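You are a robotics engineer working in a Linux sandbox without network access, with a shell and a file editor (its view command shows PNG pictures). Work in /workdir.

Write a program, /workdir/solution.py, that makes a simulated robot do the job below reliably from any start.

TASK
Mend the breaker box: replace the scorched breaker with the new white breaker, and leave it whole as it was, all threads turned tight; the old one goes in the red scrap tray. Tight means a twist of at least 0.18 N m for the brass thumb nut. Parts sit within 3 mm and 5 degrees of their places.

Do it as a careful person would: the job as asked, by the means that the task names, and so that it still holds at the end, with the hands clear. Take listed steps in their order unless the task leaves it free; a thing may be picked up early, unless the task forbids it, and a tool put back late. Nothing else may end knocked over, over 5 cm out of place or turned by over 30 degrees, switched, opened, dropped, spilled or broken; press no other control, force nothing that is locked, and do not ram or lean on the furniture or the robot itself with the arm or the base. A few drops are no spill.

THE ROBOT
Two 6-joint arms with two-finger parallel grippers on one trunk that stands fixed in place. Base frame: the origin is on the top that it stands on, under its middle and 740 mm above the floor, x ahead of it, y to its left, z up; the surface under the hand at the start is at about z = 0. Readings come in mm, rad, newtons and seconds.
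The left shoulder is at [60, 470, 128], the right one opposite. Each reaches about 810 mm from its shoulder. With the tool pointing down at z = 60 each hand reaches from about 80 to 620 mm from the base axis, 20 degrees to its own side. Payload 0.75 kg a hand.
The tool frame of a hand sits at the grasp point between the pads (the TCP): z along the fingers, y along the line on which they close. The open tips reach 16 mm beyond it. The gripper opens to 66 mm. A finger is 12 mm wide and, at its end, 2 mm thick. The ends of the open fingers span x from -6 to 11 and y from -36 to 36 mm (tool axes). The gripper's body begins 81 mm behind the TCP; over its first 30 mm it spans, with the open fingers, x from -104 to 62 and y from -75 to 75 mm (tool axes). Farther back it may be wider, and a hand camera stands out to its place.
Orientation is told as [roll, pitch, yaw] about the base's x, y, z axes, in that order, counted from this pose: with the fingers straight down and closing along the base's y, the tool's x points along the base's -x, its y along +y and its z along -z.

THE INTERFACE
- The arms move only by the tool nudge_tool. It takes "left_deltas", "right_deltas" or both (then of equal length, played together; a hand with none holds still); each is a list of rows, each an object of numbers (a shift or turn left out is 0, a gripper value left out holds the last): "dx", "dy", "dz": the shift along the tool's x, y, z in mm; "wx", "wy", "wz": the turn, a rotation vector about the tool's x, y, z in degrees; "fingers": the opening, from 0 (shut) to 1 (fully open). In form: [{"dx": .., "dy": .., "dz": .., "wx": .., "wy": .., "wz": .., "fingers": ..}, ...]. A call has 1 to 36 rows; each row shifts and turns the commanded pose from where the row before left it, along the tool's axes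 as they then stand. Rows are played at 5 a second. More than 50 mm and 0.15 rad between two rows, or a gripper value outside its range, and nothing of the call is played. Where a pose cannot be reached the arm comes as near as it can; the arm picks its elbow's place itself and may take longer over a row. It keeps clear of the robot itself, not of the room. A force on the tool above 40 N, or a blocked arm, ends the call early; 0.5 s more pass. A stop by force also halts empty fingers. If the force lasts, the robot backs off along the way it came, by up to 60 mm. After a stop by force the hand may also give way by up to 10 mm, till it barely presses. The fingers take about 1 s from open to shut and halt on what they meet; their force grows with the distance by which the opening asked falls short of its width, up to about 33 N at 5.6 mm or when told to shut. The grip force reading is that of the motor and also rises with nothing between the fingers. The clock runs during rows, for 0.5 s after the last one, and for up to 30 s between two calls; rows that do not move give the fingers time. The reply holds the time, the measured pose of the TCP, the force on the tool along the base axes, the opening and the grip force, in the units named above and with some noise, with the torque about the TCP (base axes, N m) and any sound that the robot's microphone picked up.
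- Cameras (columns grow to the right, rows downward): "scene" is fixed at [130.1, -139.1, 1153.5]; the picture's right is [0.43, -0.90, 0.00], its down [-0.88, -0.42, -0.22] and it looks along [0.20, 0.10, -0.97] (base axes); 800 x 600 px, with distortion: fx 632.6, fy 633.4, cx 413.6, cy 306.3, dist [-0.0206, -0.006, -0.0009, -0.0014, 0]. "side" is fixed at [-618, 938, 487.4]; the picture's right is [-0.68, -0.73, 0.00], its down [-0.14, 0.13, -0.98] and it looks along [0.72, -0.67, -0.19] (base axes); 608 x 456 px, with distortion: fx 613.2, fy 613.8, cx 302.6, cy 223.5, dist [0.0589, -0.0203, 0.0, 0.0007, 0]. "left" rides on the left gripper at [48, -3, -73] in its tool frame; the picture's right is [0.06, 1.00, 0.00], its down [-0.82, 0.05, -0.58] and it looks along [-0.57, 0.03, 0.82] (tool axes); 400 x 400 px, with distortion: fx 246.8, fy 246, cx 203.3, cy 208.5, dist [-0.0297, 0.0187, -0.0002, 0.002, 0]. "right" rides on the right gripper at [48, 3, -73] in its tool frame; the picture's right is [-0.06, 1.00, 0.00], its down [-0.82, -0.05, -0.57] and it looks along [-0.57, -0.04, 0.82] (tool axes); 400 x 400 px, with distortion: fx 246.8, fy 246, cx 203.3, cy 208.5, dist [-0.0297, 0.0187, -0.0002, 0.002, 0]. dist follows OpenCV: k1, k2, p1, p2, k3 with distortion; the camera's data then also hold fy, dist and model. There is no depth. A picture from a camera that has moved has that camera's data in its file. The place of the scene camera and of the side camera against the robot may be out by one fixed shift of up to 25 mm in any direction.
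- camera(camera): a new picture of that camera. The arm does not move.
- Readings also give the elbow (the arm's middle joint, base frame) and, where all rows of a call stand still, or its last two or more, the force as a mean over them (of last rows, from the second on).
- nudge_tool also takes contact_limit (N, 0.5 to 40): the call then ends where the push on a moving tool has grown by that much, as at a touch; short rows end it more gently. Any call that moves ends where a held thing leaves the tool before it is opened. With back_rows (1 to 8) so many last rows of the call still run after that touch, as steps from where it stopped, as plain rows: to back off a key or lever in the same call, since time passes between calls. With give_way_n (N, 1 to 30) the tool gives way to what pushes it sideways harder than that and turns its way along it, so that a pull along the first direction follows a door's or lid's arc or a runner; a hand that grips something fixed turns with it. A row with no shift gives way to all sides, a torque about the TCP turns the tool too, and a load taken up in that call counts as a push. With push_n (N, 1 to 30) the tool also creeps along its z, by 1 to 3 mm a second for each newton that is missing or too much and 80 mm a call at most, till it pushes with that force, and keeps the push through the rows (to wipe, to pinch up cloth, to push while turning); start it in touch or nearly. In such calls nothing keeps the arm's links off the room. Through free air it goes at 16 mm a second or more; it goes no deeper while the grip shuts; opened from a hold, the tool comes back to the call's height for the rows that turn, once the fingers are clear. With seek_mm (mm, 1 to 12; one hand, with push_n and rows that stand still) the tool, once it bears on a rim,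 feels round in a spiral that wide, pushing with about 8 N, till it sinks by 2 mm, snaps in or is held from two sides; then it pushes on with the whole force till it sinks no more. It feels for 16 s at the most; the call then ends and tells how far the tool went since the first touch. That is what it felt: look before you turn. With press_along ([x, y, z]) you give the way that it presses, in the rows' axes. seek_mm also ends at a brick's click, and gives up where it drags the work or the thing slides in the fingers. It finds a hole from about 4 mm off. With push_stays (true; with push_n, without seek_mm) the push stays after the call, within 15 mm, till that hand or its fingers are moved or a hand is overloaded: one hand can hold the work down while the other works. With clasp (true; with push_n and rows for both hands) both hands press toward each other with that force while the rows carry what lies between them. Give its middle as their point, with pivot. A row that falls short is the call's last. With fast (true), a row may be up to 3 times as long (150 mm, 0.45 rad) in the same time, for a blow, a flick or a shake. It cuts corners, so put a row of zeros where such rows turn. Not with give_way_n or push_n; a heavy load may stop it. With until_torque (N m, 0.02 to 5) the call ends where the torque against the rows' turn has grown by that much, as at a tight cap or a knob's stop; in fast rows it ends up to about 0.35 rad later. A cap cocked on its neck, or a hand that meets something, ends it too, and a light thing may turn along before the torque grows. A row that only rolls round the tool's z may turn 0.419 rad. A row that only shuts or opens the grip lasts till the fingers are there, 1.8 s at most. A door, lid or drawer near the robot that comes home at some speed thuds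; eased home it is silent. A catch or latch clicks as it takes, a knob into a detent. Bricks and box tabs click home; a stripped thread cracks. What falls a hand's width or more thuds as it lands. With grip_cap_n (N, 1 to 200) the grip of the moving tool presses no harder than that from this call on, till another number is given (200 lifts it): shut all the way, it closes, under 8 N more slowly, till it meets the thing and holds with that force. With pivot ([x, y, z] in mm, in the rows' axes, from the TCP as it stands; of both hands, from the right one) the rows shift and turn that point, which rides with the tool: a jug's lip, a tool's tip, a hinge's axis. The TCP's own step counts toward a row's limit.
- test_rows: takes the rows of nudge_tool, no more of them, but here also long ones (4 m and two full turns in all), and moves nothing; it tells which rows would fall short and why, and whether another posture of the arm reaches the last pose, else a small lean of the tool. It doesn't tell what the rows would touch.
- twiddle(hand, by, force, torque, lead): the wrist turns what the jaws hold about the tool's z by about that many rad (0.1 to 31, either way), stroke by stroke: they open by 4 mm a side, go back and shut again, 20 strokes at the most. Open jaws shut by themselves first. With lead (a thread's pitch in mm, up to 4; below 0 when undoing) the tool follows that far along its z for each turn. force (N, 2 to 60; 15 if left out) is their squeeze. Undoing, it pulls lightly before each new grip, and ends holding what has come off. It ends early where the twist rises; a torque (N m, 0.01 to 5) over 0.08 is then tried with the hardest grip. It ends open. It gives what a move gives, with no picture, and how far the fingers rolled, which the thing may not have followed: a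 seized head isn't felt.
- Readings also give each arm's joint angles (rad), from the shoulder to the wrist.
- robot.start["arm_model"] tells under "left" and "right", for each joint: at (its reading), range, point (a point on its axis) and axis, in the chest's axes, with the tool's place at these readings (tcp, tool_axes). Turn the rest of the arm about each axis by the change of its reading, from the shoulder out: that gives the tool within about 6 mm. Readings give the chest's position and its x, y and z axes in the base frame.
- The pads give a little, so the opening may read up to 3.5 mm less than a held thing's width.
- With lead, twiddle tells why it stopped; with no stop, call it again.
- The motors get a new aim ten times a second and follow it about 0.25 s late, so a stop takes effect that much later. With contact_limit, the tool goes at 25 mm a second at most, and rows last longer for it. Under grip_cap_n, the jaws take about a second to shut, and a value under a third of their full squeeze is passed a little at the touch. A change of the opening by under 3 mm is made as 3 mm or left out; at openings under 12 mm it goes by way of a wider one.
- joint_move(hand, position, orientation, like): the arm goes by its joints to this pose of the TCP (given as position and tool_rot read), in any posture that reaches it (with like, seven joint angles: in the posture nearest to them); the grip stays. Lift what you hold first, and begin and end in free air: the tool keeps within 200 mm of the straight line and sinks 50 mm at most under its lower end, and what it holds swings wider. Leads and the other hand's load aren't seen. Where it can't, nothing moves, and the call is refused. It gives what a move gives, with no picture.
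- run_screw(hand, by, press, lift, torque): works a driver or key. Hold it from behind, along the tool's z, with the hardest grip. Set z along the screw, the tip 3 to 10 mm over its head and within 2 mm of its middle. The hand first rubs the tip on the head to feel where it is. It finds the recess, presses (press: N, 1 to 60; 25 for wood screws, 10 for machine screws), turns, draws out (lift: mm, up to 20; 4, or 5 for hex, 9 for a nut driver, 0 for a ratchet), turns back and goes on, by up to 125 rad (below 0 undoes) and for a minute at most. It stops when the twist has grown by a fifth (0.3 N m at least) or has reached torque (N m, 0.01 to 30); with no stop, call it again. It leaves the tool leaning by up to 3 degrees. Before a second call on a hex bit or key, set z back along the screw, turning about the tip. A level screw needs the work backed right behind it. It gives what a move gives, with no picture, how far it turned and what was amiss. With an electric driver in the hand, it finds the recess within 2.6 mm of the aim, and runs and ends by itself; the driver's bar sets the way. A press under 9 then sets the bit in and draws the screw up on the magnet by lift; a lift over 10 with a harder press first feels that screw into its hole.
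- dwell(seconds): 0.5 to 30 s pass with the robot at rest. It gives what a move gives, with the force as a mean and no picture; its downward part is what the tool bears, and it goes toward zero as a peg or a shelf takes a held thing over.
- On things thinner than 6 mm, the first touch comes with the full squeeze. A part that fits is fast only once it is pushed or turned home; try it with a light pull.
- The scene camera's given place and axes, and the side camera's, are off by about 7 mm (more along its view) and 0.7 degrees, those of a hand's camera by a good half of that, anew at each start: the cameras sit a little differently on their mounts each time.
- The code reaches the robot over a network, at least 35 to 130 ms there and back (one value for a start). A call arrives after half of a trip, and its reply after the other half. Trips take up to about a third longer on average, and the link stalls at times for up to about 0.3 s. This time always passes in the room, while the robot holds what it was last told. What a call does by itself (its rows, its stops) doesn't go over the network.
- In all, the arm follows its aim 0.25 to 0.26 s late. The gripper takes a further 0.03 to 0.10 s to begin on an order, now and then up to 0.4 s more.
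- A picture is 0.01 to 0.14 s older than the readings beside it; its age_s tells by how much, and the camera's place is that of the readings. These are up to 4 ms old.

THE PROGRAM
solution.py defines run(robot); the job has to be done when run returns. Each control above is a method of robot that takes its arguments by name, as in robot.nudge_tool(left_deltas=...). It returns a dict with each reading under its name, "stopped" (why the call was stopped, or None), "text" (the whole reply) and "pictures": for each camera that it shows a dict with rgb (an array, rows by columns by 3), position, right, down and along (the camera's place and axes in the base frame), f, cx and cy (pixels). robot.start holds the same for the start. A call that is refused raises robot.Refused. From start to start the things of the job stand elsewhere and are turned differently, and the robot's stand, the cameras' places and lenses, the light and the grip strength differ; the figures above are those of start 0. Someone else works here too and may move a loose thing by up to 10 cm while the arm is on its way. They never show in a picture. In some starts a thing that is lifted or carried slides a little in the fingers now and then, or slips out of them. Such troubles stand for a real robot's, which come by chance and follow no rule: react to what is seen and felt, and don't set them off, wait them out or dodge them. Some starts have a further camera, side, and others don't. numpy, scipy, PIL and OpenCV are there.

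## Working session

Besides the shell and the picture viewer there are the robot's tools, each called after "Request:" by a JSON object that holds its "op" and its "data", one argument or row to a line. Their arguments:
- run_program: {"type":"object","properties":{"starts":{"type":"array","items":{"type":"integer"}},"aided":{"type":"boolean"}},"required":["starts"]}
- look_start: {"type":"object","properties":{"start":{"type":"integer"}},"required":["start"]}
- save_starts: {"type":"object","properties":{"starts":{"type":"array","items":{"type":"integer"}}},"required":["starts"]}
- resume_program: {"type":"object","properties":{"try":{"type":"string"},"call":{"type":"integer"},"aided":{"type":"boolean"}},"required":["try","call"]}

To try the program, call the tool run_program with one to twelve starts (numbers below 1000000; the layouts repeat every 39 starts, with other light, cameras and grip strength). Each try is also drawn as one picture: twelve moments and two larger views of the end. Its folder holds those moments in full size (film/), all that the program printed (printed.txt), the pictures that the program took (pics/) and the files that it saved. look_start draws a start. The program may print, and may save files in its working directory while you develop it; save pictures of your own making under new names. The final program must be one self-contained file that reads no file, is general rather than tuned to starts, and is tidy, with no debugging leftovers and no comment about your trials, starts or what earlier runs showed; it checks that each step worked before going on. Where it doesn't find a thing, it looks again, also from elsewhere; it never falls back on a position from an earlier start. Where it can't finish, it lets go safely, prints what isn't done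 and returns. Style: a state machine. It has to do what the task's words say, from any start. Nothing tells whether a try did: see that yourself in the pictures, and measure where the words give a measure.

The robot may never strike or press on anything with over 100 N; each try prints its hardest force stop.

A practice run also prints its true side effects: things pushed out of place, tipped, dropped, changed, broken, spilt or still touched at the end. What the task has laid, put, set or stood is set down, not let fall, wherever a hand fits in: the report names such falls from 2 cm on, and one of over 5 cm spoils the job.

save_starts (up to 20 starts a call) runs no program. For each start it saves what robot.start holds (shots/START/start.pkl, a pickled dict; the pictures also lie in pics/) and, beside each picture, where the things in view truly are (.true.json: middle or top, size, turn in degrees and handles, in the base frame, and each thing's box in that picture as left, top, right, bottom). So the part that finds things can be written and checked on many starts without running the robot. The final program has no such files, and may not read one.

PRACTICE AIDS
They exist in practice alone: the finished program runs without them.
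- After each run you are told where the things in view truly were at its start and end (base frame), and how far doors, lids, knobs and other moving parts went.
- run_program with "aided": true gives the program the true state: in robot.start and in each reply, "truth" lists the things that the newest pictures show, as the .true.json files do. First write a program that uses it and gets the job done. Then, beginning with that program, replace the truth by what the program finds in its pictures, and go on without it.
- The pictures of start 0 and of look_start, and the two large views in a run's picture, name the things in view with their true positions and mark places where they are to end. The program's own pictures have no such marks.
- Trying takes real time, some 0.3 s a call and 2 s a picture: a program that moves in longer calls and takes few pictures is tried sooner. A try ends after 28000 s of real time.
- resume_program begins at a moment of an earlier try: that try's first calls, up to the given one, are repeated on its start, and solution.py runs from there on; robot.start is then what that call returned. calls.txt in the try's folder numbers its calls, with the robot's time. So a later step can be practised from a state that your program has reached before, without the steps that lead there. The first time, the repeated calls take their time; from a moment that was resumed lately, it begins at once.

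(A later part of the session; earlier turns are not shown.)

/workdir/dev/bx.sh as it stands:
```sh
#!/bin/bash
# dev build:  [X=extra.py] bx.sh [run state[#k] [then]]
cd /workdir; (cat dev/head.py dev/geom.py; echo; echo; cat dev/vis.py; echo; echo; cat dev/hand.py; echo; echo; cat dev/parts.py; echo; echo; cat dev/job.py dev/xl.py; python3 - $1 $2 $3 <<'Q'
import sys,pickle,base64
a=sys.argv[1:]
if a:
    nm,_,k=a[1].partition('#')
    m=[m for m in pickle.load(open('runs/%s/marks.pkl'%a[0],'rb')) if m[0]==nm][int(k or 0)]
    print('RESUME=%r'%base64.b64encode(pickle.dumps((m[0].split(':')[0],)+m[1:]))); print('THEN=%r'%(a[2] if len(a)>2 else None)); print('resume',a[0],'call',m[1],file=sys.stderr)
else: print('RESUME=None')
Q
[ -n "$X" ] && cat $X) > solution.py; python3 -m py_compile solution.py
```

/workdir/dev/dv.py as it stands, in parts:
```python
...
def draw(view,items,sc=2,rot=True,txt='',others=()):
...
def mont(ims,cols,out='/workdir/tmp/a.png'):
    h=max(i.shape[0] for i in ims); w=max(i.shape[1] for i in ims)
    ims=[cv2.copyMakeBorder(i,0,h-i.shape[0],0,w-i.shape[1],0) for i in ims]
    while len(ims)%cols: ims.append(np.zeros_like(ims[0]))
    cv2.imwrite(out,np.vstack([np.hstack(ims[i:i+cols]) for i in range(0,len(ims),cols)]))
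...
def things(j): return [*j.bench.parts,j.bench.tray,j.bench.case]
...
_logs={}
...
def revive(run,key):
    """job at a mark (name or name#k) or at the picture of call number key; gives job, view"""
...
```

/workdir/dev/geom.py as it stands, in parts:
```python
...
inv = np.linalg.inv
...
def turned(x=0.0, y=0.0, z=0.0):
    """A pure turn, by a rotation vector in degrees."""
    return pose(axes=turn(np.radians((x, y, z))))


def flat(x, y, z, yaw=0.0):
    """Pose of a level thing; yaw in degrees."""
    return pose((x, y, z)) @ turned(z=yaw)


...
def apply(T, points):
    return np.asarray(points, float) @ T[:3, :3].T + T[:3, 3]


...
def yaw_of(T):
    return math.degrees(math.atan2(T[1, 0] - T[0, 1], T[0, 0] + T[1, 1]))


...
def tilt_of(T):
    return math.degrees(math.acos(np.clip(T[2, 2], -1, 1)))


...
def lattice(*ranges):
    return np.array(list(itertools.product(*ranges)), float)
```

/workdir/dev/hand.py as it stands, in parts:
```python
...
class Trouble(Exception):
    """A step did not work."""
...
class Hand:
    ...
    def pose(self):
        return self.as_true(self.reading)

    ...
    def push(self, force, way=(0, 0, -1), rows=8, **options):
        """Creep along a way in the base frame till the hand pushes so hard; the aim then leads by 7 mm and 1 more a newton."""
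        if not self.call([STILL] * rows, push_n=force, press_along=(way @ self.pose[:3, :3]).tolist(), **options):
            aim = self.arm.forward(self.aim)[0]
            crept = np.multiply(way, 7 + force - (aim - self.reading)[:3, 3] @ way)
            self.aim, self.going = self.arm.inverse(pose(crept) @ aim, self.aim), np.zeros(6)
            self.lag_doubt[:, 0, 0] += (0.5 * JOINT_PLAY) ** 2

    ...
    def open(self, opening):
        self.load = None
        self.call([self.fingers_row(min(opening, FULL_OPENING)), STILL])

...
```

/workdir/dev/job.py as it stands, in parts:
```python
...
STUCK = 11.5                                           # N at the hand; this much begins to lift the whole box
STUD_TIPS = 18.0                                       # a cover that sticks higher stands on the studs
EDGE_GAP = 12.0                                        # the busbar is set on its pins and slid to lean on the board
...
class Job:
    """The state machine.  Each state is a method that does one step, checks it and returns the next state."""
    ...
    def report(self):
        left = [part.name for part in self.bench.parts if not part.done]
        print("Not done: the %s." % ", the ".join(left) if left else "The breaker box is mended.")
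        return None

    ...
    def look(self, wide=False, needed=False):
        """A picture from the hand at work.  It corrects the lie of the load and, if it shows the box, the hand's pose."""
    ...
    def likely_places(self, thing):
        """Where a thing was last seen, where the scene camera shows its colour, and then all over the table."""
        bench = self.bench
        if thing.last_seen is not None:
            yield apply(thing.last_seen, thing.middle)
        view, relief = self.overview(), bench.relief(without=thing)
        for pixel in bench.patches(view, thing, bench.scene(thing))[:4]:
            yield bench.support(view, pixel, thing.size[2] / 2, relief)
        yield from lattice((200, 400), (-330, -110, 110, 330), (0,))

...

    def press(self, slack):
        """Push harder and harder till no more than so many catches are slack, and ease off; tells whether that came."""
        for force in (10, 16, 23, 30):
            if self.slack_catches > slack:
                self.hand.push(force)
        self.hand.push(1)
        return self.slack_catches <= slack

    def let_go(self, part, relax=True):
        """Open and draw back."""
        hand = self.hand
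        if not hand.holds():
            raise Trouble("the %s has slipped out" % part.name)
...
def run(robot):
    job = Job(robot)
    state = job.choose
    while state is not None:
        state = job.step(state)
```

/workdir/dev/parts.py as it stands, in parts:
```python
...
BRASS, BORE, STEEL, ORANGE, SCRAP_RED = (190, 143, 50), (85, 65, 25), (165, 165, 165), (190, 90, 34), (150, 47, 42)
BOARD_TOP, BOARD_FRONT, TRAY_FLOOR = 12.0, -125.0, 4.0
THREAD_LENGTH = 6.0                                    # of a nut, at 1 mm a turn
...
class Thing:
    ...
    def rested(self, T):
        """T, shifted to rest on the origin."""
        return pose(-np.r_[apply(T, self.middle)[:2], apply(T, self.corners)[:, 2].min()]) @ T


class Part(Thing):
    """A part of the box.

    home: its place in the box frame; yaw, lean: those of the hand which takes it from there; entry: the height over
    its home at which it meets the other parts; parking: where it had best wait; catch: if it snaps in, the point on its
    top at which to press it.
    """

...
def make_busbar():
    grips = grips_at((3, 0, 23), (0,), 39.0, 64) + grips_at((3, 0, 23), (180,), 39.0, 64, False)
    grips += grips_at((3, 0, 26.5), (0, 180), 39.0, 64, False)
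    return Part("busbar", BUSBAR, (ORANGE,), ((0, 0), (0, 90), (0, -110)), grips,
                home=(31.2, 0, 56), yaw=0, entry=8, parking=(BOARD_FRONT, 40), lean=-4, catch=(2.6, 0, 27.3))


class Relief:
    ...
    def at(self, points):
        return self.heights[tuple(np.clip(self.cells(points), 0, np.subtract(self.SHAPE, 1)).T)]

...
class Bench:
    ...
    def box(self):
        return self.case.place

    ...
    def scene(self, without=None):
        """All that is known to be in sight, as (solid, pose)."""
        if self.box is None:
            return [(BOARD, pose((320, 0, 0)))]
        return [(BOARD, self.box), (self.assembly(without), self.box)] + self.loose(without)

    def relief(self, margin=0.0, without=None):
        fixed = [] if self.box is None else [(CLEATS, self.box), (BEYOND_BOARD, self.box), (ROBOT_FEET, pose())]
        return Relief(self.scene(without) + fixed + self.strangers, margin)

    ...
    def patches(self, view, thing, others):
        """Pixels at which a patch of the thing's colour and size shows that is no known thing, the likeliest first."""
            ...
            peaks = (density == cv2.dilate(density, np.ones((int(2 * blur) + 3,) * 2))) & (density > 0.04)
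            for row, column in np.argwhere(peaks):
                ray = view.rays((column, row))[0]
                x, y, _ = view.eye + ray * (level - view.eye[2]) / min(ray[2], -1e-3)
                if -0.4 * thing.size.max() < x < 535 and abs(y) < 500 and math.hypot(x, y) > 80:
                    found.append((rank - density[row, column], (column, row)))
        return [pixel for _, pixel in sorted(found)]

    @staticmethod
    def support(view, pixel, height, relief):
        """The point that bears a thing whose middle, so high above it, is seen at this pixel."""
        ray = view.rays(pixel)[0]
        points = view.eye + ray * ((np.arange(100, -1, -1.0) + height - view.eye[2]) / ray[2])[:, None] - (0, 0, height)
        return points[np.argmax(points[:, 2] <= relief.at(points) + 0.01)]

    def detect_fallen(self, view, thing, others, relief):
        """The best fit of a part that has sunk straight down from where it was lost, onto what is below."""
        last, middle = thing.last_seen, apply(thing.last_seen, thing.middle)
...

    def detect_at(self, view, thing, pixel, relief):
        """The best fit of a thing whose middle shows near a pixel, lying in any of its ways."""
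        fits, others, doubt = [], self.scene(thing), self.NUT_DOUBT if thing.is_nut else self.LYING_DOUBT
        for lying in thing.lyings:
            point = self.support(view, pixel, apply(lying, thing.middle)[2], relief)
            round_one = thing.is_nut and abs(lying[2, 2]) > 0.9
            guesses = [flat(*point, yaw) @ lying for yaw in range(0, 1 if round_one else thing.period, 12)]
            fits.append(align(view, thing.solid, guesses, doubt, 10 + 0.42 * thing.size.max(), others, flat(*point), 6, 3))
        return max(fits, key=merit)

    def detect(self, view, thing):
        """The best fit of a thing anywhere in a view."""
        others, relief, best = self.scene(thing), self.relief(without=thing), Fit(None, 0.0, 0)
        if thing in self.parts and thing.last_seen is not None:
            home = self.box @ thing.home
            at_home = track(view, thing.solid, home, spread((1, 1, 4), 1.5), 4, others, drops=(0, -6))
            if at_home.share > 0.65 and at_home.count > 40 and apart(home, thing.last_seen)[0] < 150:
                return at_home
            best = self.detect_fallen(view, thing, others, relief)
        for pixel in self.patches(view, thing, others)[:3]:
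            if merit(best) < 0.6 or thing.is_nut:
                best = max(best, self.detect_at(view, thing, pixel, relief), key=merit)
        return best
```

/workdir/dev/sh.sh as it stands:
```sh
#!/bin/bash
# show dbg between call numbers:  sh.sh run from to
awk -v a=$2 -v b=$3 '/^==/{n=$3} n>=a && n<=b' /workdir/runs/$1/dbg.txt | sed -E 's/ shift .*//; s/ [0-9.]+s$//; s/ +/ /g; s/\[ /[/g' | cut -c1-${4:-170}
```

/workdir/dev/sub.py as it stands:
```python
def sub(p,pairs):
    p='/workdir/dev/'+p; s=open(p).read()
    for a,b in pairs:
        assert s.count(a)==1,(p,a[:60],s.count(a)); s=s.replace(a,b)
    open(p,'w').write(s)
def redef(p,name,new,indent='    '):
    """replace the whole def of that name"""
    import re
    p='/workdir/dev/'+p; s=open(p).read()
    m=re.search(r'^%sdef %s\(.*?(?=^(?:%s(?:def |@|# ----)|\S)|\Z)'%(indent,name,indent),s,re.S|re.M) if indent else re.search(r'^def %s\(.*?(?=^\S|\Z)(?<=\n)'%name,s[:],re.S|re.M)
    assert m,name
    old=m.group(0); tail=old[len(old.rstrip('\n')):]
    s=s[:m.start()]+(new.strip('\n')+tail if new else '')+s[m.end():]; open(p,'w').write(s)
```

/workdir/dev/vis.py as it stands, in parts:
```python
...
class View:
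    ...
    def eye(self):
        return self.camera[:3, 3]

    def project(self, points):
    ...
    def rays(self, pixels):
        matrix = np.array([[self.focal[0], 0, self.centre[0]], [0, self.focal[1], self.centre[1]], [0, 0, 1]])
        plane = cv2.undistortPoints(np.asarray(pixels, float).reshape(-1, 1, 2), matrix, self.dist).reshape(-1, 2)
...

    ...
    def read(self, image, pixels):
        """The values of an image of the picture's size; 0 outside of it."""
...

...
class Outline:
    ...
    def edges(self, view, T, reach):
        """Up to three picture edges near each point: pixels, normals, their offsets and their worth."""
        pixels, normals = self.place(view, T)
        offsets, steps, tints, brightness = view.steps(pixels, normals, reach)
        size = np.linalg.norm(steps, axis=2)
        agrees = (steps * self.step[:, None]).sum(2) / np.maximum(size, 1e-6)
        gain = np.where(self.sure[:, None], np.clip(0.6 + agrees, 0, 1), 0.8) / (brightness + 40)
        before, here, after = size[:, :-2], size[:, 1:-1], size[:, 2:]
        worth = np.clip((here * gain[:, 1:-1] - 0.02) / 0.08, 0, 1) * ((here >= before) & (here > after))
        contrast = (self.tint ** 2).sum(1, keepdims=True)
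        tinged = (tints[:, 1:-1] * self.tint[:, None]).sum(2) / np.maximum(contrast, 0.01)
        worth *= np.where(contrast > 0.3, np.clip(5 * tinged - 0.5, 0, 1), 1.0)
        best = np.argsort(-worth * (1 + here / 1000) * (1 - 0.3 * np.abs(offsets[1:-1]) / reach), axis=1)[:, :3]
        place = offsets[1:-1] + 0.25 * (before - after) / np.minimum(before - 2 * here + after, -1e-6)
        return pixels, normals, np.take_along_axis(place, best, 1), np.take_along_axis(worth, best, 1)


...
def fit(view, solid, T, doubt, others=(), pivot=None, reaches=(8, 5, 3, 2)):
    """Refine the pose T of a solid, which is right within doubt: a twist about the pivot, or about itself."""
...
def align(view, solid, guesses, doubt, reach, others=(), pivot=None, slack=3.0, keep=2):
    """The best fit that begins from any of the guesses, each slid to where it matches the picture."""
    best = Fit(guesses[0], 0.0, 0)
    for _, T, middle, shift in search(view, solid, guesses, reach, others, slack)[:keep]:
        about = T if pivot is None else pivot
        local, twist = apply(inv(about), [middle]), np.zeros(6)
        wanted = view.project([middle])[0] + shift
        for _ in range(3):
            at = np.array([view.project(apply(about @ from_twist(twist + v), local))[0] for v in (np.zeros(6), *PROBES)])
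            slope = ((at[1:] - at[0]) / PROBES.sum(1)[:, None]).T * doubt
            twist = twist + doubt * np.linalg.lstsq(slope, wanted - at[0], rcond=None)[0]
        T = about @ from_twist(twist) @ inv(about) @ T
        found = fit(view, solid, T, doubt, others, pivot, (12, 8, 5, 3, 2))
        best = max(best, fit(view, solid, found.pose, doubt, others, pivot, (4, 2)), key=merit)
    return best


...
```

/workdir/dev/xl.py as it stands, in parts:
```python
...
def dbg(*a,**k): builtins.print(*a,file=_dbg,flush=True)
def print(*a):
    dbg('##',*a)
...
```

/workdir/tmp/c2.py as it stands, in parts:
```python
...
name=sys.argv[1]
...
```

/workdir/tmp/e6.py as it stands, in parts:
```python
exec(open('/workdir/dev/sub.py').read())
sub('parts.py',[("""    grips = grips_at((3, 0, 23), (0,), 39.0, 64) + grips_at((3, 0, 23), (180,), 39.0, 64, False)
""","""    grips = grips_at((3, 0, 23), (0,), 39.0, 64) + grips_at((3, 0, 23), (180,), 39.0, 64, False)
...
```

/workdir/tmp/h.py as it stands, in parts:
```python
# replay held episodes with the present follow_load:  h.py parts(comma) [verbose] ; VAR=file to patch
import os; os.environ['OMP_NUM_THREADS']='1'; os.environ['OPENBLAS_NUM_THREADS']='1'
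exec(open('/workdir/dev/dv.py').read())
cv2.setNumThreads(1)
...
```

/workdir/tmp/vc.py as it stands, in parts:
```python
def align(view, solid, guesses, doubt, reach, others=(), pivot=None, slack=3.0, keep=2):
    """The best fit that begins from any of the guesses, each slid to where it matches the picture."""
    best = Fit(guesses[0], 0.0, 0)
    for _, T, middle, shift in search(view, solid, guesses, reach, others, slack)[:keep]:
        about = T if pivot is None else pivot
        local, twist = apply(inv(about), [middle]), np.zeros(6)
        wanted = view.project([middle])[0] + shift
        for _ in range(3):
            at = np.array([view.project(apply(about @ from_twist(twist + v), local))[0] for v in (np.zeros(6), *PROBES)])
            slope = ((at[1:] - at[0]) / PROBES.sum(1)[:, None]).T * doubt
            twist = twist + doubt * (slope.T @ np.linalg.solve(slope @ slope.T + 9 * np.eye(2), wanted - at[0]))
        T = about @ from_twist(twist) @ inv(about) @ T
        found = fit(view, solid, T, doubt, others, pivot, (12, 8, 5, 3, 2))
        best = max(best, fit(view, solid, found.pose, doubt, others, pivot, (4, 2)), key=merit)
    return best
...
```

```bash
cd /workdir; python3 - <<'Q'
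exec(open('dev/sub.py').read())
sub('vis.py',[("""            twist = twist + doubt * np.linalg.lstsq(slope, wanted - at[0], rcond=None)[0]
""","""            twist = twist + doubt * (slope.T @ np.linalg.solve(slope @ slope.T + 9 * np.eye(2), wanted - at[0]))
"""),
("""        gain = np.where(self.sure[:, None], np.clip(0.6 + agrees, 0, 1), 0.8) / (brightness + 40)
""","""        contrast = (self.tint ** 2).sum(1, keepdims=True)
        gain = np.where(self.sure[:, None] & (contrast <= 0.3), np.clip(0.6 + agrees, 0, 1), 0.8) / (brightness + 40)
"""),
("""        contrast = (self.tint ** 2).sum(1, keepdims=True)
        tinged =""","""        tinged ="""),
("each slid to where it matches the picture.","each slid, as far as the doubt allows, to where it matches.")])
redef('job.py','press','''
    def press(self, slack):
        """Push harder and harder till no more than so many catches are slack, and ease off; tells whether that came."""
        hand, start = self.hand, self.hand.pose
        for force in (10, 16, 23, 30):
            if self.slack_catches > slack:
                hand.push(force)
                if np.linalg.norm((hand.pose - start)[:2, 3]) > SKID:
                    raise Trouble("the %s hand skids" % hand.side)
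        hand.push(1)
        return self.slack_catches <= slack
''')
sub('job.py',[("STUD_TIPS = 18.0 ","SKID = 4.5                                             # a hand that goes so far sideways as it presses is off its mark\nSTUD_TIPS = 18.0 "),
("yield bench.support(view, pixel, thing.size[2] / 2, relief)","yield apply(thing.borne(view, pixel, thing.lyings[0], relief), thing.middle)")])
redef('parts.py','support','')
sub('parts.py',[("    @staticmethod\n",""),
("""        return pose(-np.r_[apply(T, self.middle)[:2], apply(T, self.corners)[:, 2].min()]) @ T
""","""        return pose(-np.r_[apply(T, self.middle)[:2], apply(T, self.corners)[:, 2].min()]) @ T

    def borne(self, view, pixel, lying, relief):
        \"\"\"Its pose if it lies so, with its middle at this pixel, on what is under the greater part of it.\"\"\"
        ray, middle = view.rays(pixel)[0], apply(lying, self.middle)
        points = view.eye - middle + ray * ((np.arange(100, -1, -1.0) + middle[2] - view.eye[2]) / ray[2])[:, None]
        body = apply(lying, self.middle + self.size * lattice(*[np.linspace(-0.5, 0.5, 5)] * 3))
        ground = np.percentile(relief.at((points[:, None] + body).reshape(-1, 3)).reshape(len(points), -1), 70, axis=1)
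        return pose(points[np.argmax(points[:, 2] <= ground + 0.01)]) @ lying
"""),
("""            point = self.support(view, pixel, apply(lying, thing.middle)[2], relief)
""",""),
("""            guesses = [flat(*point, yaw) @ lying for yaw in range(0, 1 if round_one else thing.period, 12)]
            fits.append(align(view, thing.solid, guesses, doubt, 10 + 0.42 * thing.size.max(), others, flat(*point), 6, 3))
""","""            yaws = range(0, 1 if round_one else thing.period, 12)
            guesses = [thing.borne(view, pixel, turned(z=yaw) @ lying, relief) for yaw in yaws]
            pivot = guesses[0] @ inv(lying)
            fits.append(align(view, thing.solid, guesses, doubt, 10 + 0.42 * thing.size.max(), others, pivot, 6, 3))
""")])
Q
sed -n '/def patches/,/def detect_fallen/p' dev/parts.py | tail -8
cat > tmp/d1.py <<'Q'
# replay detections: d1.py runs...
import os; os.environ['OMP_NUM_THREADS']='1'; os.environ['OPENBLAS_NUM_THREADS']='1'
exec(open('/workdir/dev/dv.py').read())
import re,multiprocessing as mp
cv2.setNumThreads(1)
def one(run):
    out=[]; L=[l for l in open('/workdir/runs/%s/dbg.txt'%run) if ' detect ' in l][:int(os.environ.get('N',12))]
    for l in L:
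        m=re.match(r'\s+(\d+) detect (.*?) (\d\.\d\d) (\d+) (.*)',l); i=int(m[1]); name=m[2]
        try:
            j,v=revive(run,i); v=j.look(wide=True)
        except Exception as e: out.append('%s %d ERR %r'%(run,i,e)); continue
        t=next(t for t in things(j) if t.name==name); f=j.bench.detect(v,t)
        new='%.2f %d %s'%(f.share,f.count,'' if f.pose is None else '%s %d %d'%(apply(f.pose,t.middle).round(),yaw_of(f.pose),tilt_of(f.pose)))
        out.append('%s %d %s | new %s | old %s %s %s'%(run[:3]+run[9:],i,name.split()[0],new,m[3],m[4],re.sub(r'array|[()\[\],]|\.0\b|[0-9.]+s$','',m[5])))
    _logs.clear(); return out
for o in mp.Pool(2).imap(one,sys.argv[1:]):
    for l in o: print(re.sub(' +',' ',l),flush=True)
Q
N=14 python3 tmp/d1.py 029_start119 029_start120
```

```text
            for row, column in np.argwhere(peaks):
                ray = view.rays((column, row))[0]
                x, y, _ = view.eye + ray * (level - view.eye[2]) / min(ray[2], -1e-3)
                if -0.4 * thing.size.max() < x < 535 and abs(y) < 500 and math.hypot(x, y) > 80:
                    found.append((rank - density[row, column], (column, row)))
        return [pixel for _, pixel in sorted(found)]

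    def detect_fallen(self, view, thing, others, relief):
029119 26 breaker | new 0.83 60 [556. 93. 53.] 1 9 | old 0.27 126 304.9 -59.3 56.1 2 12 
029119 30 breaker | new 0.14 59 [ 349. -176. 57.] -77 2 | old 0.14 56 349.3 -177.1 57.3 -77 4 
029119 33 breaker | new 0.85 392 [305. -36. 51.] 2 2 | old 0.84 387 305. -36.1 50.8 3 2 
029119 36 breaker | new 0.88 310 [311. -41. 53.] 2 1 | old 0.86 308 310.6 -41.1 53.2 3 2 
029119 41 new | new 0.98 260 [ 359. -208. 48.] -78 0 | old 0.97 259 359. -207.9 47.9 -79 0 360 -208 49 -169 0 
029119 44 new | new 0.83 258 [ 359. -208. 48.] -78 0 | old 0.83 258 358.9 -208.1 48.3 -79 0 360 -208 49 -169 0 
029119 49 scrap | new 0.90 126 [ 431. -365. 25.] 90 4 | old 0.91 127 431. -365.1 24.9 91 4 428 -365 30 -90 0 
029119 52 scrap | new 1.00 140 [ 430. -364. 28.] 90 0 | old 1.00 140 430.3 -364. 27.9 91 1 428 -365 30 -90 0 
029119 469 busbar | new 0.54 56 [346. -46. 90.] 0 37 | old 0.53 50 351.4 -44.8 87.6 -3 18 355 -44 71 -90 90 
029119 474 busbar | new 0.44 44 [345. -49. 105.] -1 19 | old 0.42 42 345.3 -48.7 103.9 -1 20 355 -44 71 -90 90 
029119 477 busbar | new 0.00 0 [347. -45. 88.] -12 42 | old 0.00 0 347.3 -45.2 88.1 -12 42 355 -44 71 -90 90 
029119 480 busbar | new 0.51 23 [342. -56. 85.] 14 47 | old 0.50 24 342.5 -56.3 85.3 16 46 355 -44 71 -90 90 
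029119 484 busbar | new 0.90 54 [355. -46. 70.] 3 93 | old 0.98 46 372. -64.1 48.9 177 104 355 -44 71 -90 90 
029119 487 busbar | new 0.63 66 [352. -45. 73.] 1 32 | old 0.58 60 351.6 -45.1 72.7 1 33 355 -44 71 -90 90 
029120 26 breaker | new 0.86 386 [312. -52. 54.] 2 3 | old 0.85 384 311.5 -52.3 53.9 3 3 
029120 29 breaker | new 0.33 153 [311. -44. 47.] 3 10 | old 0.82 366 311.5 -50.1 52.7 3 3 
029120 34 new | new 0.81 279 [ 458. -208. 58.] -119 4 | old 0.81 278 458.1 -208.1 58. -120 4 464 -202 49 151 0 
029120 37 new | new 0.82 265 [ 457. -210. 59.] -119 3 | old 0.81 263 456.7 -209.6 59.4 -120 4 464 -202 49 151 0 
029120 42 scrap | new 1.00 138 [ 315. -268. 30.] 66 0 | old 1.00 138 315. -268.3 29.5 66 0 322 -268 30 -113 0 
029120 45 scrap | new 0.94 127 [ 315. -269. 28.] 66 5 | old 0.94 127 315. -268.6 27.7 67 6 322 -268 30 -113 0 
029120 657 left | new 0.83 77 [306. 120. 24.] 52 4 | old 0.83 77 307. 120.3 22.5 0 0 311 119 20 31 0 317 -127 81 -35 0 
029120 660 left | new 0.97 111 [307. 120. 20.] 39 2 | old 0.97 111 307.4 119.8 19.8 40 2 311 119 20 31 0 317 -127 81 -35 0 
```

```bash
cd /workdir; cat > tmp/v1.py <<'Q'
exec(open('/workdir/dev/dv.py').read())
ims=[]
for run,i,name in (('029_start119',26,'breaker box'),('029_start119',30,'breaker box'),('029_start120',29,'breaker box'),('029_start119',469,'busbar'),('029_start119',474,'busbar'),('029_start119',487,'busbar')):
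    j,v=revive(run,i); v=j.look(wide=True); b=j.bench; t=next(t for t in things(j) if t.name==name)
    P=b.patches(v,t,b.scene(t)); rel=b.relief(without=t); fs=[]
    for p in P[:3]:
        f=b.detect_at(v,t,p,rel); fs.append(f); print(run,i,p,'%.2f %d'%(f.share,f.count),apply(f.pose,t.middle),round(yaw_of(f.pose)),round(tilt_of(f.pose)))
    items=[(t.solid,max(fs,key=merit).pose)] if fs else []
    if name=='busbar':
        T=b.box@pose((37,1,70.6))@turned(y=90)@pose(-t.middle); f=fit(v,t.solid,T,b.LYING_DOUBT,b.scene(t)); print('  true',f.share,f.count,apply(f.pose,t.middle),tilt_of(f.pose)); items=[(t.solid,f.pose)]
    im=draw(v,items,1.6,rot=False,txt='%s %d'%(run,i),others=b.scene(t))
    for p in P[:3]: cv2.circle(im,(int(p[0]*1.6),int(p[1]*1.6)),6,(0,0,255),2)
    ims.append(im)
mont(ims,3)
Q
python3 tmp/v1.py
```

```text
029_start119 26 (np.int64(166), np.int64(103)) 0.33 155 [304.7 -55.7  57. ] 2 9
029_start119 26 (np.int64(399), np.int64(155)) 0.83 60 [556.1  92.8  53.4] 1 10
029_start119 30 (np.int64(28), np.int64(87)) 0.14 59 [ 349.3 -175.6   57.2] -77 3
029_start120 29 (np.int64(187), np.int64(115)) 0.33 153 [311.2 -43.5  46.9] 4 10
  true 0.7464788732394366 53 [353.8 -42.7  67.4] 92.0098522603865
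  true 0.6568627450980392 67 [353.4 -43.1  68.5] 90.72549636088998
  true 0.9285714285714286 65 [353.7 -44.4  68.6] 91.84990465745173
```

View /workdir/tmp/a.png

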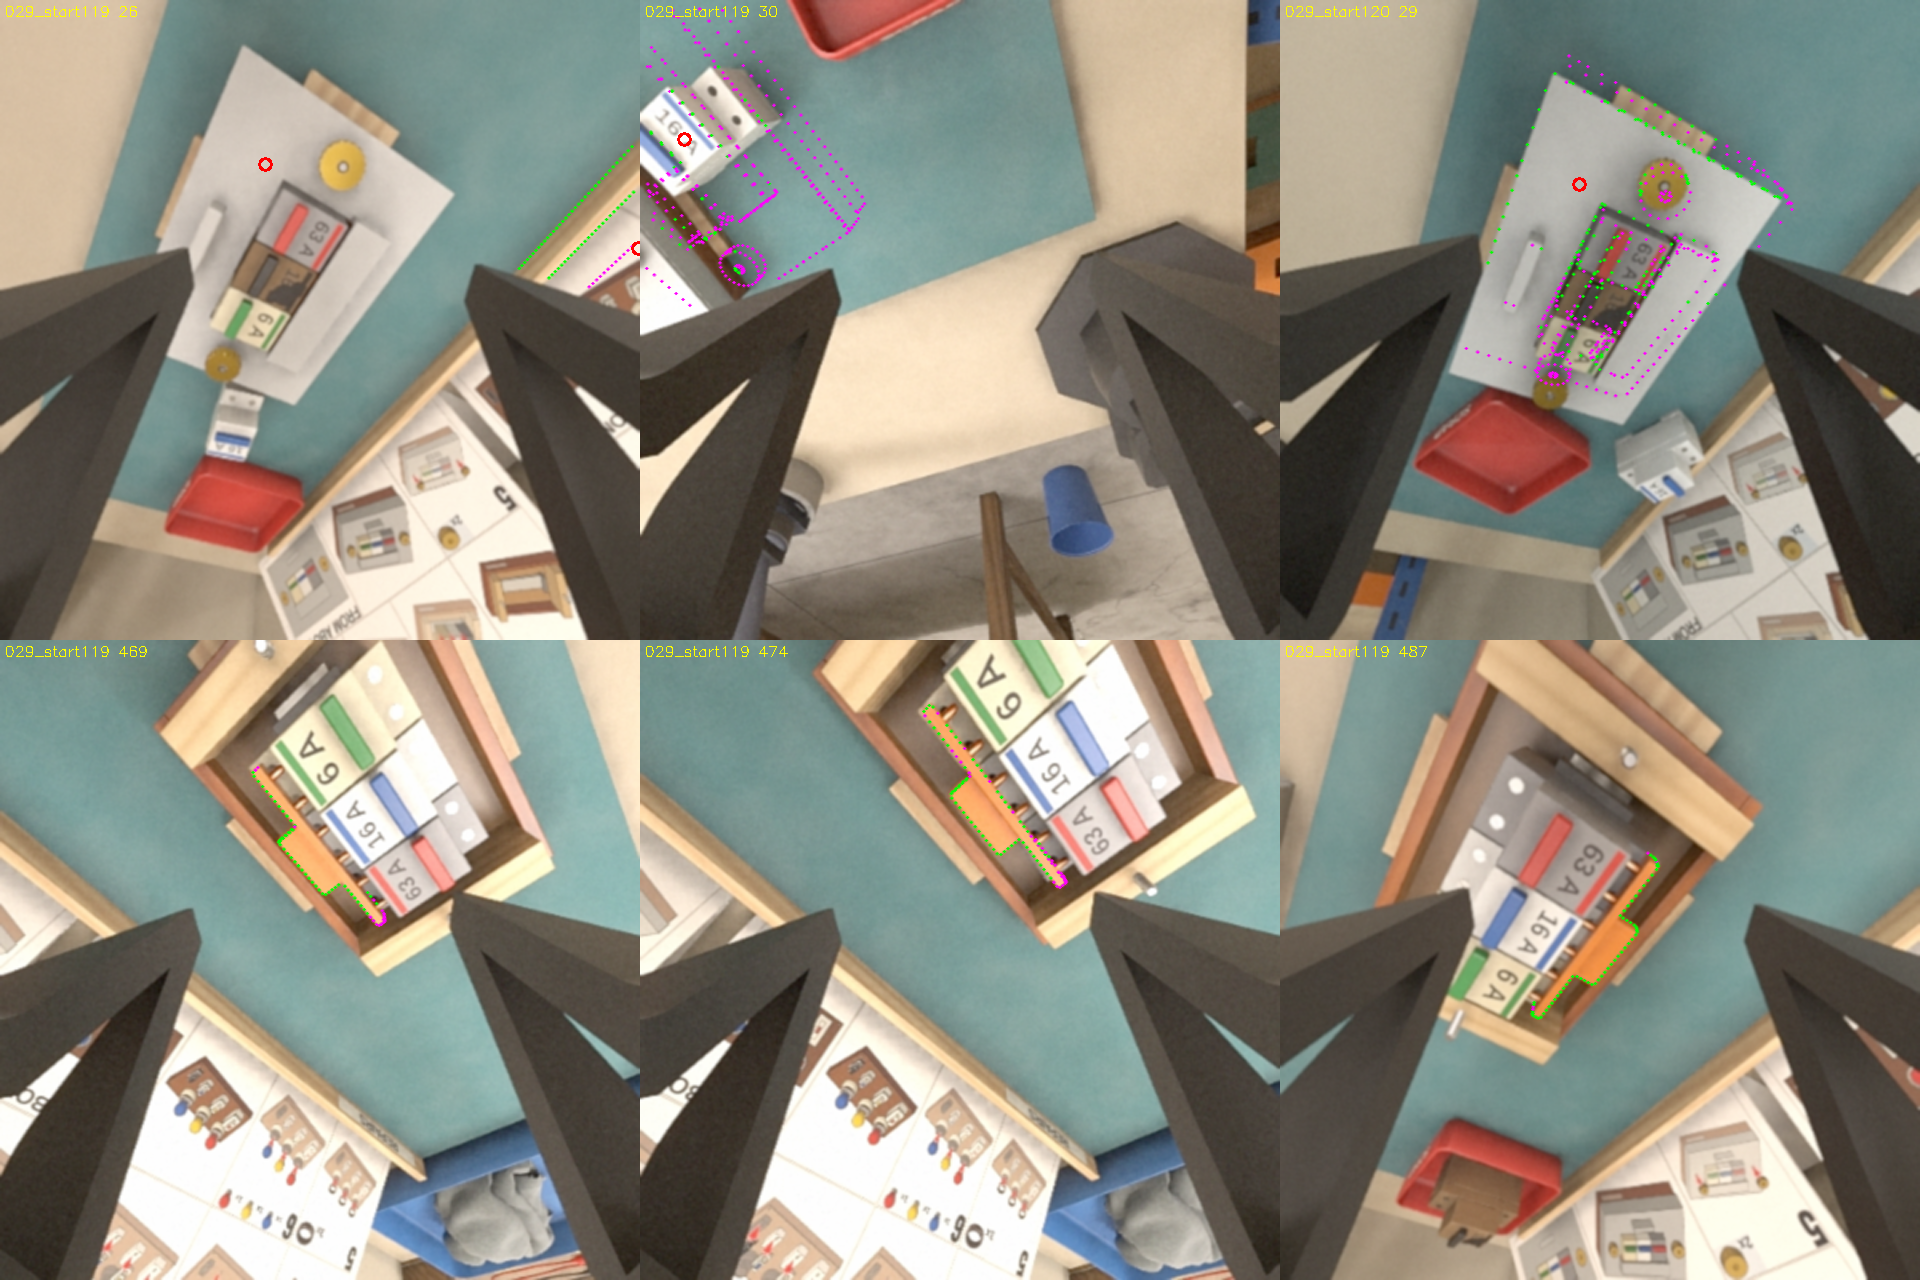

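```bash
cd /workdir; python3 - <<'Q'
exec(open('dev/sub.py').read())
redef('parts.py','detect_at','''
    def detect_at(self, view, thing, pixel, relief):
        """The best fit of a thing whose middle shows near a pixel, lying in any of its ways."""
        fits, others, doubt = [], self.scene(thing), self.NUT_DOUBT if thing.is_nut else self.LYING_DOUBT
        for lying in thing.lyings:
            round_one = thing.is_nut and abs(lying[2, 2]) > 0.9
            at, yaws, reach = pixel, range(0, 1 if round_one else thing.period, 12), 10 + 0.42 * thing.size.max()
            for _ in range(2):
                guesses = [thing.borne(view, at, turned(z=yaw) @ lying, relief) for yaw in yaws]
                fits.append(align(view, thing.solid, guesses, doubt, reach, others, guesses[0] @ inv(lying), 6, 3))
                at, reach = view.project([apply(fits[-1].pose, thing.middle)])[0], reach / 3
                yaws = yaw_of(fits[-1].pose @ inv(lying)) + np.array((-4, 0, 4))
        return max(fits, key=merit)
''')
sub('parts.py',[("""        for pixel in self.patches(view, thing, others)[:3]:
""","""        pixels = self.patches(view, thing, others)[:3]
        if thing.last_seen is not None:
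            pixels += [at for at in view.project([apply(thing.last_seen, thing.middle)]) if view.read(view.free, at[None])]
        for pixel in pixels:
"""),
("BUSBAR, (ORANGE,),","BUSBAR, (ORANGE, GLARE),"),
("BOARD_TOP, BOARD_FRONT, TRAY_FLOOR =","GLARE = (250, 160, 80)                                 # orange in full light\nBOARD_TOP, BOARD_FRONT, TRAY_FLOOR =")])
Q
time N=24 python3 tmp/d1.py 029_start119 029_start120
```

```text
029119 26 breaker | new 0.88 400 [305. -51. 55.] 0 3 | old 0.27 126 304.9 -59.3 56.1 2 12 
029119 30 breaker | new 0.15 65 [ 375. -168. 55.] -73 7 | old 0.14 56 349.3 -177.1 57.3 -77 4 
029119 33 breaker | new 0.85 393 [305. -36. 51.] 2 2 | old 0.84 387 305. -36.1 50.8 3 2 
029119 36 breaker | new 0.88 311 [311. -41. 53.] 2 1 | old 0.86 308 310.6 -41.1 53.2 3 2 
029119 41 new | new 0.98 260 [ 359. -208. 48.] -78 0 | old 0.97 259 359. -207.9 47.9 -79 0 360 -208 49 -169 0 
029119 44 new | new 0.83 258 [ 359. -208. 48.] -78 0 | old 0.83 258 358.9 -208.1 48.3 -79 0 360 -208 49 -169 0 
029119 49 scrap | new 1.00 140 [ 430. -364. 28.] 90 0 | old 0.91 127 431. -365.1 24.9 91 4 428 -365 30 -90 0 
029119 52 scrap | new 1.00 140 [ 430. -364. 28.] 90 0 | old 1.00 140 430.3 -364. 27.9 91 1 428 -365 30 -90 0 
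029119 469 busbar | new 0.75 55 [354. -43. 67.] 6 92 | old 0.53 50 351.4 -44.8 87.6 -3 18 355 -44 71 -90 90 
029119 474 busbar | new 0.67 58 [352. -43. 68.] -175 105 | old 0.42 42 345.3 -48.7 103.9 -1 20 355 -44 71 -90 90 
029119 477 busbar | new 0.00 0 [347. -45. 88.] -12 42 | old 0.00 0 347.3 -45.2 88.1 -12 42 355 -44 71 -90 90 
029119 480 busbar | new 0.51 23 [342. -56. 85.] 14 47 | old 0.50 24 342.5 -56.3 85.3 16 46 355 -44 71 -90 90 
029119 484 busbar | new 0.90 54 [355. -46. 70.] 3 93 | old 0.98 46 372. -64.1 48.9 177 104 355 -44 71 -90 90 
029119 487 busbar | new 0.72 74 [356. -25. 91.] 179 89 | old 0.58 60 351.6 -45.1 72.7 1 33 355 -44 71 -90 90 
029119 490 busbar | new 0.00 0 [347. -45. 88.] -12 42 | old 0.00 0 347.3 -45.2 88.1 -12 42 355 -44 71 -90 90 
029119 494 busbar | new 0.00 0 [347. -45. 88.] -12 42 | old 0.00 0 347.3 -45.2 88.1 -12 42 355 -44 71 -90 90 
029119 497 busbar | new 0.73 72 [380. -64. 80.] 0 0 | old 0.73 73 346.4 -61.1 114.3 0 26 355 -44 71 -90 90 
029119 500 busbar | new 0.64 68 [353. -44. 78.] 1 8 | old 0.60 57 374.8 -63.3 65. 3 22 355 -44 71 -90 90 
029119 504 busbar | new 0.00 0 [347. -45. 88.] -12 42 | old 0.00 0 347.3 -45.2 88.1 -12 42 355 -44 71 -90 90 
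029119 507 busbar | new 0.00 0 [347. -45. 88.] -12 42 | old 0.00 0 347.3 -45.2 88.1 -12 42 355 -44 71 -90 90 
029119 513 busbar | new 0.78 60 [354. -43. 67.] 6 91 | old 0.63 61 351.5 -45.9 87.1 -3 19 355 -44 71 -90 90 
029119 516 busbar | new 0.58 59 [340. -53. 104.] 0 4 | old 0.57 58 346.6 -45.8 87. 0 36 355 -44 71 -90 90 
029119 521 busbar | new 0.71 68 [354. -43. 69.] 2 88 | old 0.41 41 344.9 -49.5 100.7 -1 18 355 -44 71 -90 90 
029119 524 busbar | new 0.00 0 [347. -45. 88.] -12 42 | old 0.00 0 347.3 -45.2 88.1 -12 42 355 -44 71 -90 90 
029120 26 breaker | new 0.86 390 [312. -52. 54.] 2 3 | old 0.85 384 311.5 -52.3 53.9 3 3 
029120 29 breaker | new 0.84 373 [311. -50. 53.] 3 3 | old 0.82 366 311.5 -50.1 52.7 3 3 
029120 34 new | new 0.81 279 [ 458. -208. 58.] -119 4 | old 0.81 278 458.1 -208.1 58. -120 4 464 -202 49 151 0 
029120 37 new | new 0.82 265 [ 457. -210. 59.] -119 3 | old 0.81 263 456.7 -209.6 59.4 -120 4 464 -202 49 151 0 
029120 42 scrap | new 1.00 139 [ 317. -270. 24.] 66 0 | old 1.00 138 315. -268.3 29.5 66 0 322 -268 30 -113 0 
029120 45 scrap | new 1.00 134 [ 315. -268. 30.] 66 0 | old 0.94 127 315. -268.6 27.7 67 6 322 -268 30 -113 0 
029120 657 left | new 0.83 77 [306. 120. 24.] 52 4 | old 0.83 77 307. 120.3 22.5 0 0 311 119 20 31 0 317 -127 81 -35 0 
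029120 660 left | new 0.98 104 [307. 120. 20.] 2 0 | old 0.97 111 307.4 119.8 19.8 40 2 311 119 20 31 0 317 -127 81 -35 0 
real	1m46.718s
user	2m43.934s
sys	0m0.718s
```

```bash
cd /workdir; X=tmp/x_stop.py; cat $X; dev/bx.sh 029_start119 search:busbar
```

```text
STOP='take'resume 029_start119 call 466
```

```bash
cd /workdir; cat > tmp/x_cover.py <<'Q'
_take=Job.take
def take(self):
    return None if self.part is self.bench.cover else _take(self)
Job.take=take
Q
X=tmp/x_cover.py dev/bx.sh 029_start119 search:busbar; ls runs | tail -15
```

```text
026_start99
027_start102
028_start102
029_start108
029_start109
029_start112
029_start116
029_start117
029_start118
029_start119
029_start120
029_start121
029_start122
029_start123
029_start124resume 029_start119 call 466
```

Request:
{"op": "resume_program", "data": {
  "try": "029_start119",
  "call": 466,
  "aided": true
}}

```text
start 119: the program ran to its end; ended at 1422 s after 362 calls; force stops 0; side effects: none; picture: runs/030_start119/film.png
truly, at the start (base frame, mm): grey breaker cover middle [318.0, -45.0, 67.0], turned -90.0 degrees; grey main switch middle [318.0, -9.0, 57.0], turned -90.0 degrees; new white breaker middle [360.0, -208.0, 49.0], turned -169.0 degrees; cream lighting breaker middle [318.0, -81.0, 57.0], turned -90.0 degrees; orange busbar middle [349.0, -45.0, 70.0], turned -90.0 degrees; brass thumb nut middle [318.0, 36.0, 81.0], turned -90.0 degrees; brass thumb nut middle [318.0, -126.0, 81.0], turned -90.0 degrees; scorched breaker middle [318.0, -45.0, 57.0], turned -90.0 degrees; red scrap tray inside top [428.0, -365.0, 16.0], turned -90.0 degrees; wooden breaker case middle [318.0, -45.0, 51.0], turned -90.0 degrees; teal kit board middle [358.0,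 -45.0, 19.0], turned -90.0 degrees; red scrap tray middle [428.0, -365.0, 30.0], turned -90.0 degrees; fuse board leaflet middle [636.0, 120.0, 133.0], turned -90.0 degrees; breaker box leaflet middle [636.0, -320.0, 133.0], turned -90.0 degrees
truly, at the end (base frame, mm): grey breaker cover middle [104.0, -189.0, 24.0], turned -90.0 degrees; grey main switch middle [317.0, -9.0, 57.0], turned -90.0 degrees; new white breaker middle [317.0, -45.0, 57.0], turned -90.0 degrees; cream lighting breaker middle [317.0, -82.0, 57.0], turned -90.0 degrees; orange busbar middle [368.0, -45.0, 34.0], turned -93.0 degrees; brass thumb nut middle [312.0, 120.0, 20.0], turned 18.0 degrees; brass thumb nut middle [280.0, -209.0, 20.0], turned 20.0 degrees; scorched breaker middle [428.0, -364.0, 53.0], turned -89.0 degrees; red scrap tray inside top [428.0, -365.0, 16.0], turned -90.0 degrees; red scrap tray middle [428.0, -365.0, 30.0], turned -90.0 degrees; breaker box leaflet middle [636.0, -320.0, 133.0], turned -90.0 degrees; stock carton middle [100.0, -770.0, 440.0], turned -180.0 degrees; 6 A stock carton lid middle [100.0, -763.0, 472.0], turned to -0.0 degrees (shut 0.0, open 170.0)
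truly, parts that move: 6 A stock carton lid turns from 0 (shut) to 170 (open) degrees: -0 at the start, -0 to -0 on the way, -0 at the end
Not done: the left thumb nut, the right thumb nut, the cover, the busbar. [troubles 24]
```

```bash
cd /workdir; dev/sh.sh 030_start119 0 620 200 | grep -v " box " | head -90
```

```text
== search:busbar 466 t 711.9
 469 busbar 0.43 47 [-0.3 -0.7 5.1 0. -0.2 0.4]
 469 detect busbar 0.75 54 (array([353.9, -42.5, 67.1]), 5, 92) [([355.0, -44.0, 71.0], -90.0, 90)]
 472 busbar 0.63 19 [-0.5 -0.8 -5.7 0.4 -0.5 0.4]
 472 detect busbar 0.69 66 (array([351.8, -43.1, 83.5]), -2, 13) [([355.0, -44.0, 71.0], -90.0, 90)]
 true [([355.0, -44.0, 71.0], -90.0, 90)]
== take:busbar 472 t 726.2
 grip right lean 0 True open 53.0 tilt 13 yaw -2
 476 busbar 0.58 53 [3. 5.9 -0.9 -0. -3. 0.1] tilt 12
 478 busbar 0.59 53 [1.5 2.5 -2. -0.1 -3.1 -1.3] tilt 12
 settle 8 [0.4 -0.2 -1. -0.6 -0.5 -0.1]
 488 busbar 0.53 52 [3.4 1. 1.4 0.2 -20.8 -1. ] tilt 26
## Trouble: the right hand cannot reach its goal.
== recover:busbar 488 t 751.7
 true [([355.0, -44.0, 71.0], -90.0, 90)]
== take:busbar 491 t 758.8
 grip right lean 0 True open 53.0 tilt 26 yaw -1
 495 busbar 0.70 38 [-4.6 -3.2 -1.4 0.7 0.6 -3.9] tilt 25
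 497 busbar 0.66 35 [-4.1 0.9 -0.8 -0.1 4.1 -1. ] tilt 21
 501 busbar 0.52 16 [0.9 3.6 -0.9 0.2 -4.7 -0.6] tilt 25
## Trouble: the right hand does not get to its goal.
== recover:busbar 509 t 780.9
 true [([355.0, -43.0, 71.0], -90.0, 90)]
== take:busbar 512 t 786.1
 grip right lean 0 True open 53.0 tilt 21 yaw -6
 517 busbar 0.51 29 [-1.7 -0.7 0.8 -0.3 12.2 0.4] tilt 12
 519 busbar 0.62 30 [2. 0.8 -0.2 0. -0.1 2.1] tilt 12
 526 busbar 0.59 23 [-0.1 -1. -1.5 0.4 0.9 0.1] tilt 11
## Trouble: the right hand does not get to its goal.
== recover:busbar 538 t 813.2
 true [([357.0, -41.0, 71.0], -90.0, 90)]
== take:busbar 541 t 817.4
 grip right lean 0 True open 53.0 tilt 11 yaw -5
 547 busbar 0.72 66 [7.7 6.3 2.4 0. 3.8 2. ] tilt 10
 549 busbar 0.40 31 [0.4 13. 0.2 -0.1 3.3 -0.4] tilt 10
## Trouble: the busbar is not where it was.
== recover:busbar 549 t 825.8
 true [([368.0, -45.0, 34.0], -93.0, 180)]
== search:busbar 552 t 832.4
 555 busbar 0.22 26 [0.1 -0.3 0.5 0.3 -0.7 -1.3]
 555 detect busbar 0.79 99 (array([359.5, -41.9, 80.7]), 0, 7) [([368.0, -45.0, 34.0], -93.0, 180)]
 558 busbar 0.24 20 [-0.5 -0.7 -1.1 0.2 -0.5 0.4]
 558 detect busbar 0.74 89 (array([359.7, -62.1, 76.8]), 0, 8) [([368.0, -45.0, 34.0], -93.0, 180)]
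 true [([368.0, -45.0, 34.0], -93.0, 180)]
== take:busbar 558 t 842.1
 grip right lean 0 True open 53.0 tilt 8 yaw 0
 562 busbar 0.51 47 [-2. -1. 0.1 -0.2 5.8 -0.4] tilt 2
 564 busbar 0.62 55 [0.3 14.9 -0.1 -0.3 -0.7 0.2] tilt 3
 568 busbar 0.79 83 [2.7 -2.4 -0.2 -0.2 -19.1 -0.1] tilt 22
## Trouble: the grip on the busbar is not right.
== recover:busbar 572 t 868.9
 true [([368.0, -45.0, 34.0], -93.0, 180)]
== take:busbar 575 t 873.1
 grip right lean 4 True open 53.0 tilt 18 yaw 0
 579 busbar 0.38 35 [-0.5 -3.9 -0.3 -0. -0. -0.3] tilt 22
## Trouble: the busbar is not where it was.
== recover:busbar 579 t 877.2
 true [([368.0, -45.0, 34.0], -93.0, 180)]
== search:busbar 581 t 881.2
 584 busbar 0.27 31 [0.1 -0.8 0.3 0.1 -1. 1.3]
 584 detect busbar 0.79 95 (array([359.9, -55.4, 78.5]), 0, 4) [([368.0, -45.0, 34.0], -93.0, 180)]
 587 busbar 0.34 23 [-0.2 -0. -0.9 -0.3 -1.2 1.6]
 587 detect busbar 0.74 92 (array([360.3, -61.2, 73.5]), 0, 8) [([368.0, -45.0, 34.0], -93.0, 180)]
 true [([368.0, -45.0, 34.0], -93.0, 180)]
== take:busbar 587 t 896.3
 grip right lean 0 True open 53.0 tilt 8 yaw -0
 591 busbar 0.64 63 [-1.3 22.7 0.7 -0.1 5.8 -0.4] tilt 4
== take:busbar 592 t 912.6
 grip right lean 0 True open 53.0 tilt 4 yaw -1
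 596 busbar 0.87 83 [3.7 5.7 -4.5 0.3 -15.8 0.3] tilt 18
 598 busbar 0.21 17 [-0.1 0.3 -0.2 0.1 -0.3 -0.5] tilt 18
## Trouble: the busbar is not where it was.
== recover:busbar 598 t 919.9
 true [([368.0, -45.0, 34.0], -93.0, 180)]
== search:busbar 601 t 925.4
 604 busbar 0.16 19 [-0.1 -0.4 0.3 0.1 -0.1 0.2]
 604 detect busbar 0.77 93 (array([361.2, -55.6, 67.3]), 0, 14) [([368.0, -45.0, 34.0], -93.0, 180)]
 607 busbar 0.25 25 [-0.8 1.6 6.3 -1.1 -2.3 1.2]
 607 detect busbar 0.84 105 (array([360.5, -46.1, 73.1]), 0, 6) [([368.0, -45.0, 34.0], -93.0, 180)]
 true [([368.0, -45.0, 34.0], -93.0, 180)]
== take:busbar 607 t 935.4
 grip right lean 0 True open 53.0 tilt 6 yaw 0
 611 busbar 0.60 55 [-0.3 -3.9 -0.1 0. -0.2 -0. ] tilt 6
 613 busbar 0.68 92 [6.1 -1. 1.1 -0.4 -22.5 0.1] tilt 29
== take:busbar 614 t 948.8
 grip right lean 4 True open 53.0 tilt 25 yaw 0
 618 busbar 0.61 72 [1.6 -0. 0. 0. -8.8 -0.3] tilt 37
 620 busbar 0.00 0 [0. -0. -0. 0. 0. 0.] tilt 37
## Trouble: the busbar is not where it was.
== recover:busbar 620 t 955.6
```

```bash
cd /workdir; X=tmp/x_cover.py dev/bx.sh 029_start119 insert:busbar; grep -c "^== search:busbar" runs/02[1-9]_*/dbg.txt | grep -v ":0"
```

```text
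runs/021_start12/dbg.txt:6
runs/021_start13/dbg.txt:23
runs/021_start14/dbg.txt:23
runs/021_start16/dbg.txt:23
runs/021_start38/dbg.txt:21
runs/021_start8/dbg.txt:23
runs/021_start9/dbg.txt:23
runs/023_start25/dbg.txt:6
runs/023_start26/dbg.txt:3
runs/025_start40/dbg.txt:6
runs/029_start119/dbg.txt:23resume 029_start119 call 420
```

Request:
{"op": "resume_program", "data": {
  "try": "029_start119",
  "call": 420,
  "aided": true
}}

```text
start 119: the program ran to its end; ended at 801 s after 79 calls; force stops 1, the hardest at 40 N; side effects: none; picture: runs/031_start119/film.png
truly, at the start (base frame, mm): grey breaker cover middle [318.0, -45.0, 67.0], turned -90.0 degrees; grey main switch middle [318.0, -9.0, 57.0], turned -90.0 degrees; new white breaker middle [360.0, -208.0, 49.0], turned -169.0 degrees; cream lighting breaker middle [318.0, -81.0, 57.0], turned -90.0 degrees; orange busbar middle [349.0, -45.0, 70.0], turned -90.0 degrees; brass thumb nut middle [318.0, 36.0, 81.0], turned -90.0 degrees; brass thumb nut middle [318.0, -126.0, 81.0], turned -90.0 degrees; scorched breaker middle [318.0, -45.0, 57.0], turned -90.0 degrees; red scrap tray inside top [428.0, -365.0, 16.0], turned -90.0 degrees; wooden breaker case middle [318.0, -45.0, 51.0], turned -90.0 degrees; teal kit board middle [358.0, -45.0, 19.0], turned -90.0 degrees; red scrap tray middle [428.0, -365.0, 30.0], turned -90.0 degrees; fuse board leaflet middle [636.0, 120.0, 133.0], turned -90.0 degrees; breaker box leaflet middle [636.0, -320.0, 133.0], turned -90.0 degrees
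truly, at the end (base frame, mm): grey breaker cover middle [104.0, -189.0, 24.0], turned -90.0 degrees; grey main switch middle [317.0, -9.0, 57.0], turned -90.0 degrees; new white breaker middle [317.0, -45.0, 57.0], turned -90.0 degrees; cream lighting breaker middle [317.0, -81.0, 57.0], turned -90.0 degrees; orange busbar middle [182.0, -20.0, 11.0], turned -88.0 degrees; brass thumb nut middle [312.0, 120.0, 20.0], turned 18.0 degrees; brass thumb nut middle [280.0, -208.0, 20.0], turned 20.0 degrees; scorched breaker middle [428.0, -364.0, 53.0], turned -89.0 degrees; red scrap tray middle [428.0, -365.0, 30.0], turned -90.0 degrees; blue wash tub middle [404.0, 510.0, 25.0], turned -90.0 degrees; breaker box leaflet middle [636.0, -320.0, 133.0], turned -90.0 degrees; stock carton middle [100.0, -770.0, 440.0], turned -180.0 degrees; 6 A stock carton lid middle [100.0, -763.0, 472.0], turned to -0.0 degrees (shut 0.0, open 170.0)
truly, parts that move: 6 A stock carton lid turns from 0 (shut) to 170 (open) degrees: -0 at the start, -0 to -0 on the way, -0 at the end
Not done: the left thumb nut, the right thumb nut, the cover, the busbar. [troubles 24]
```

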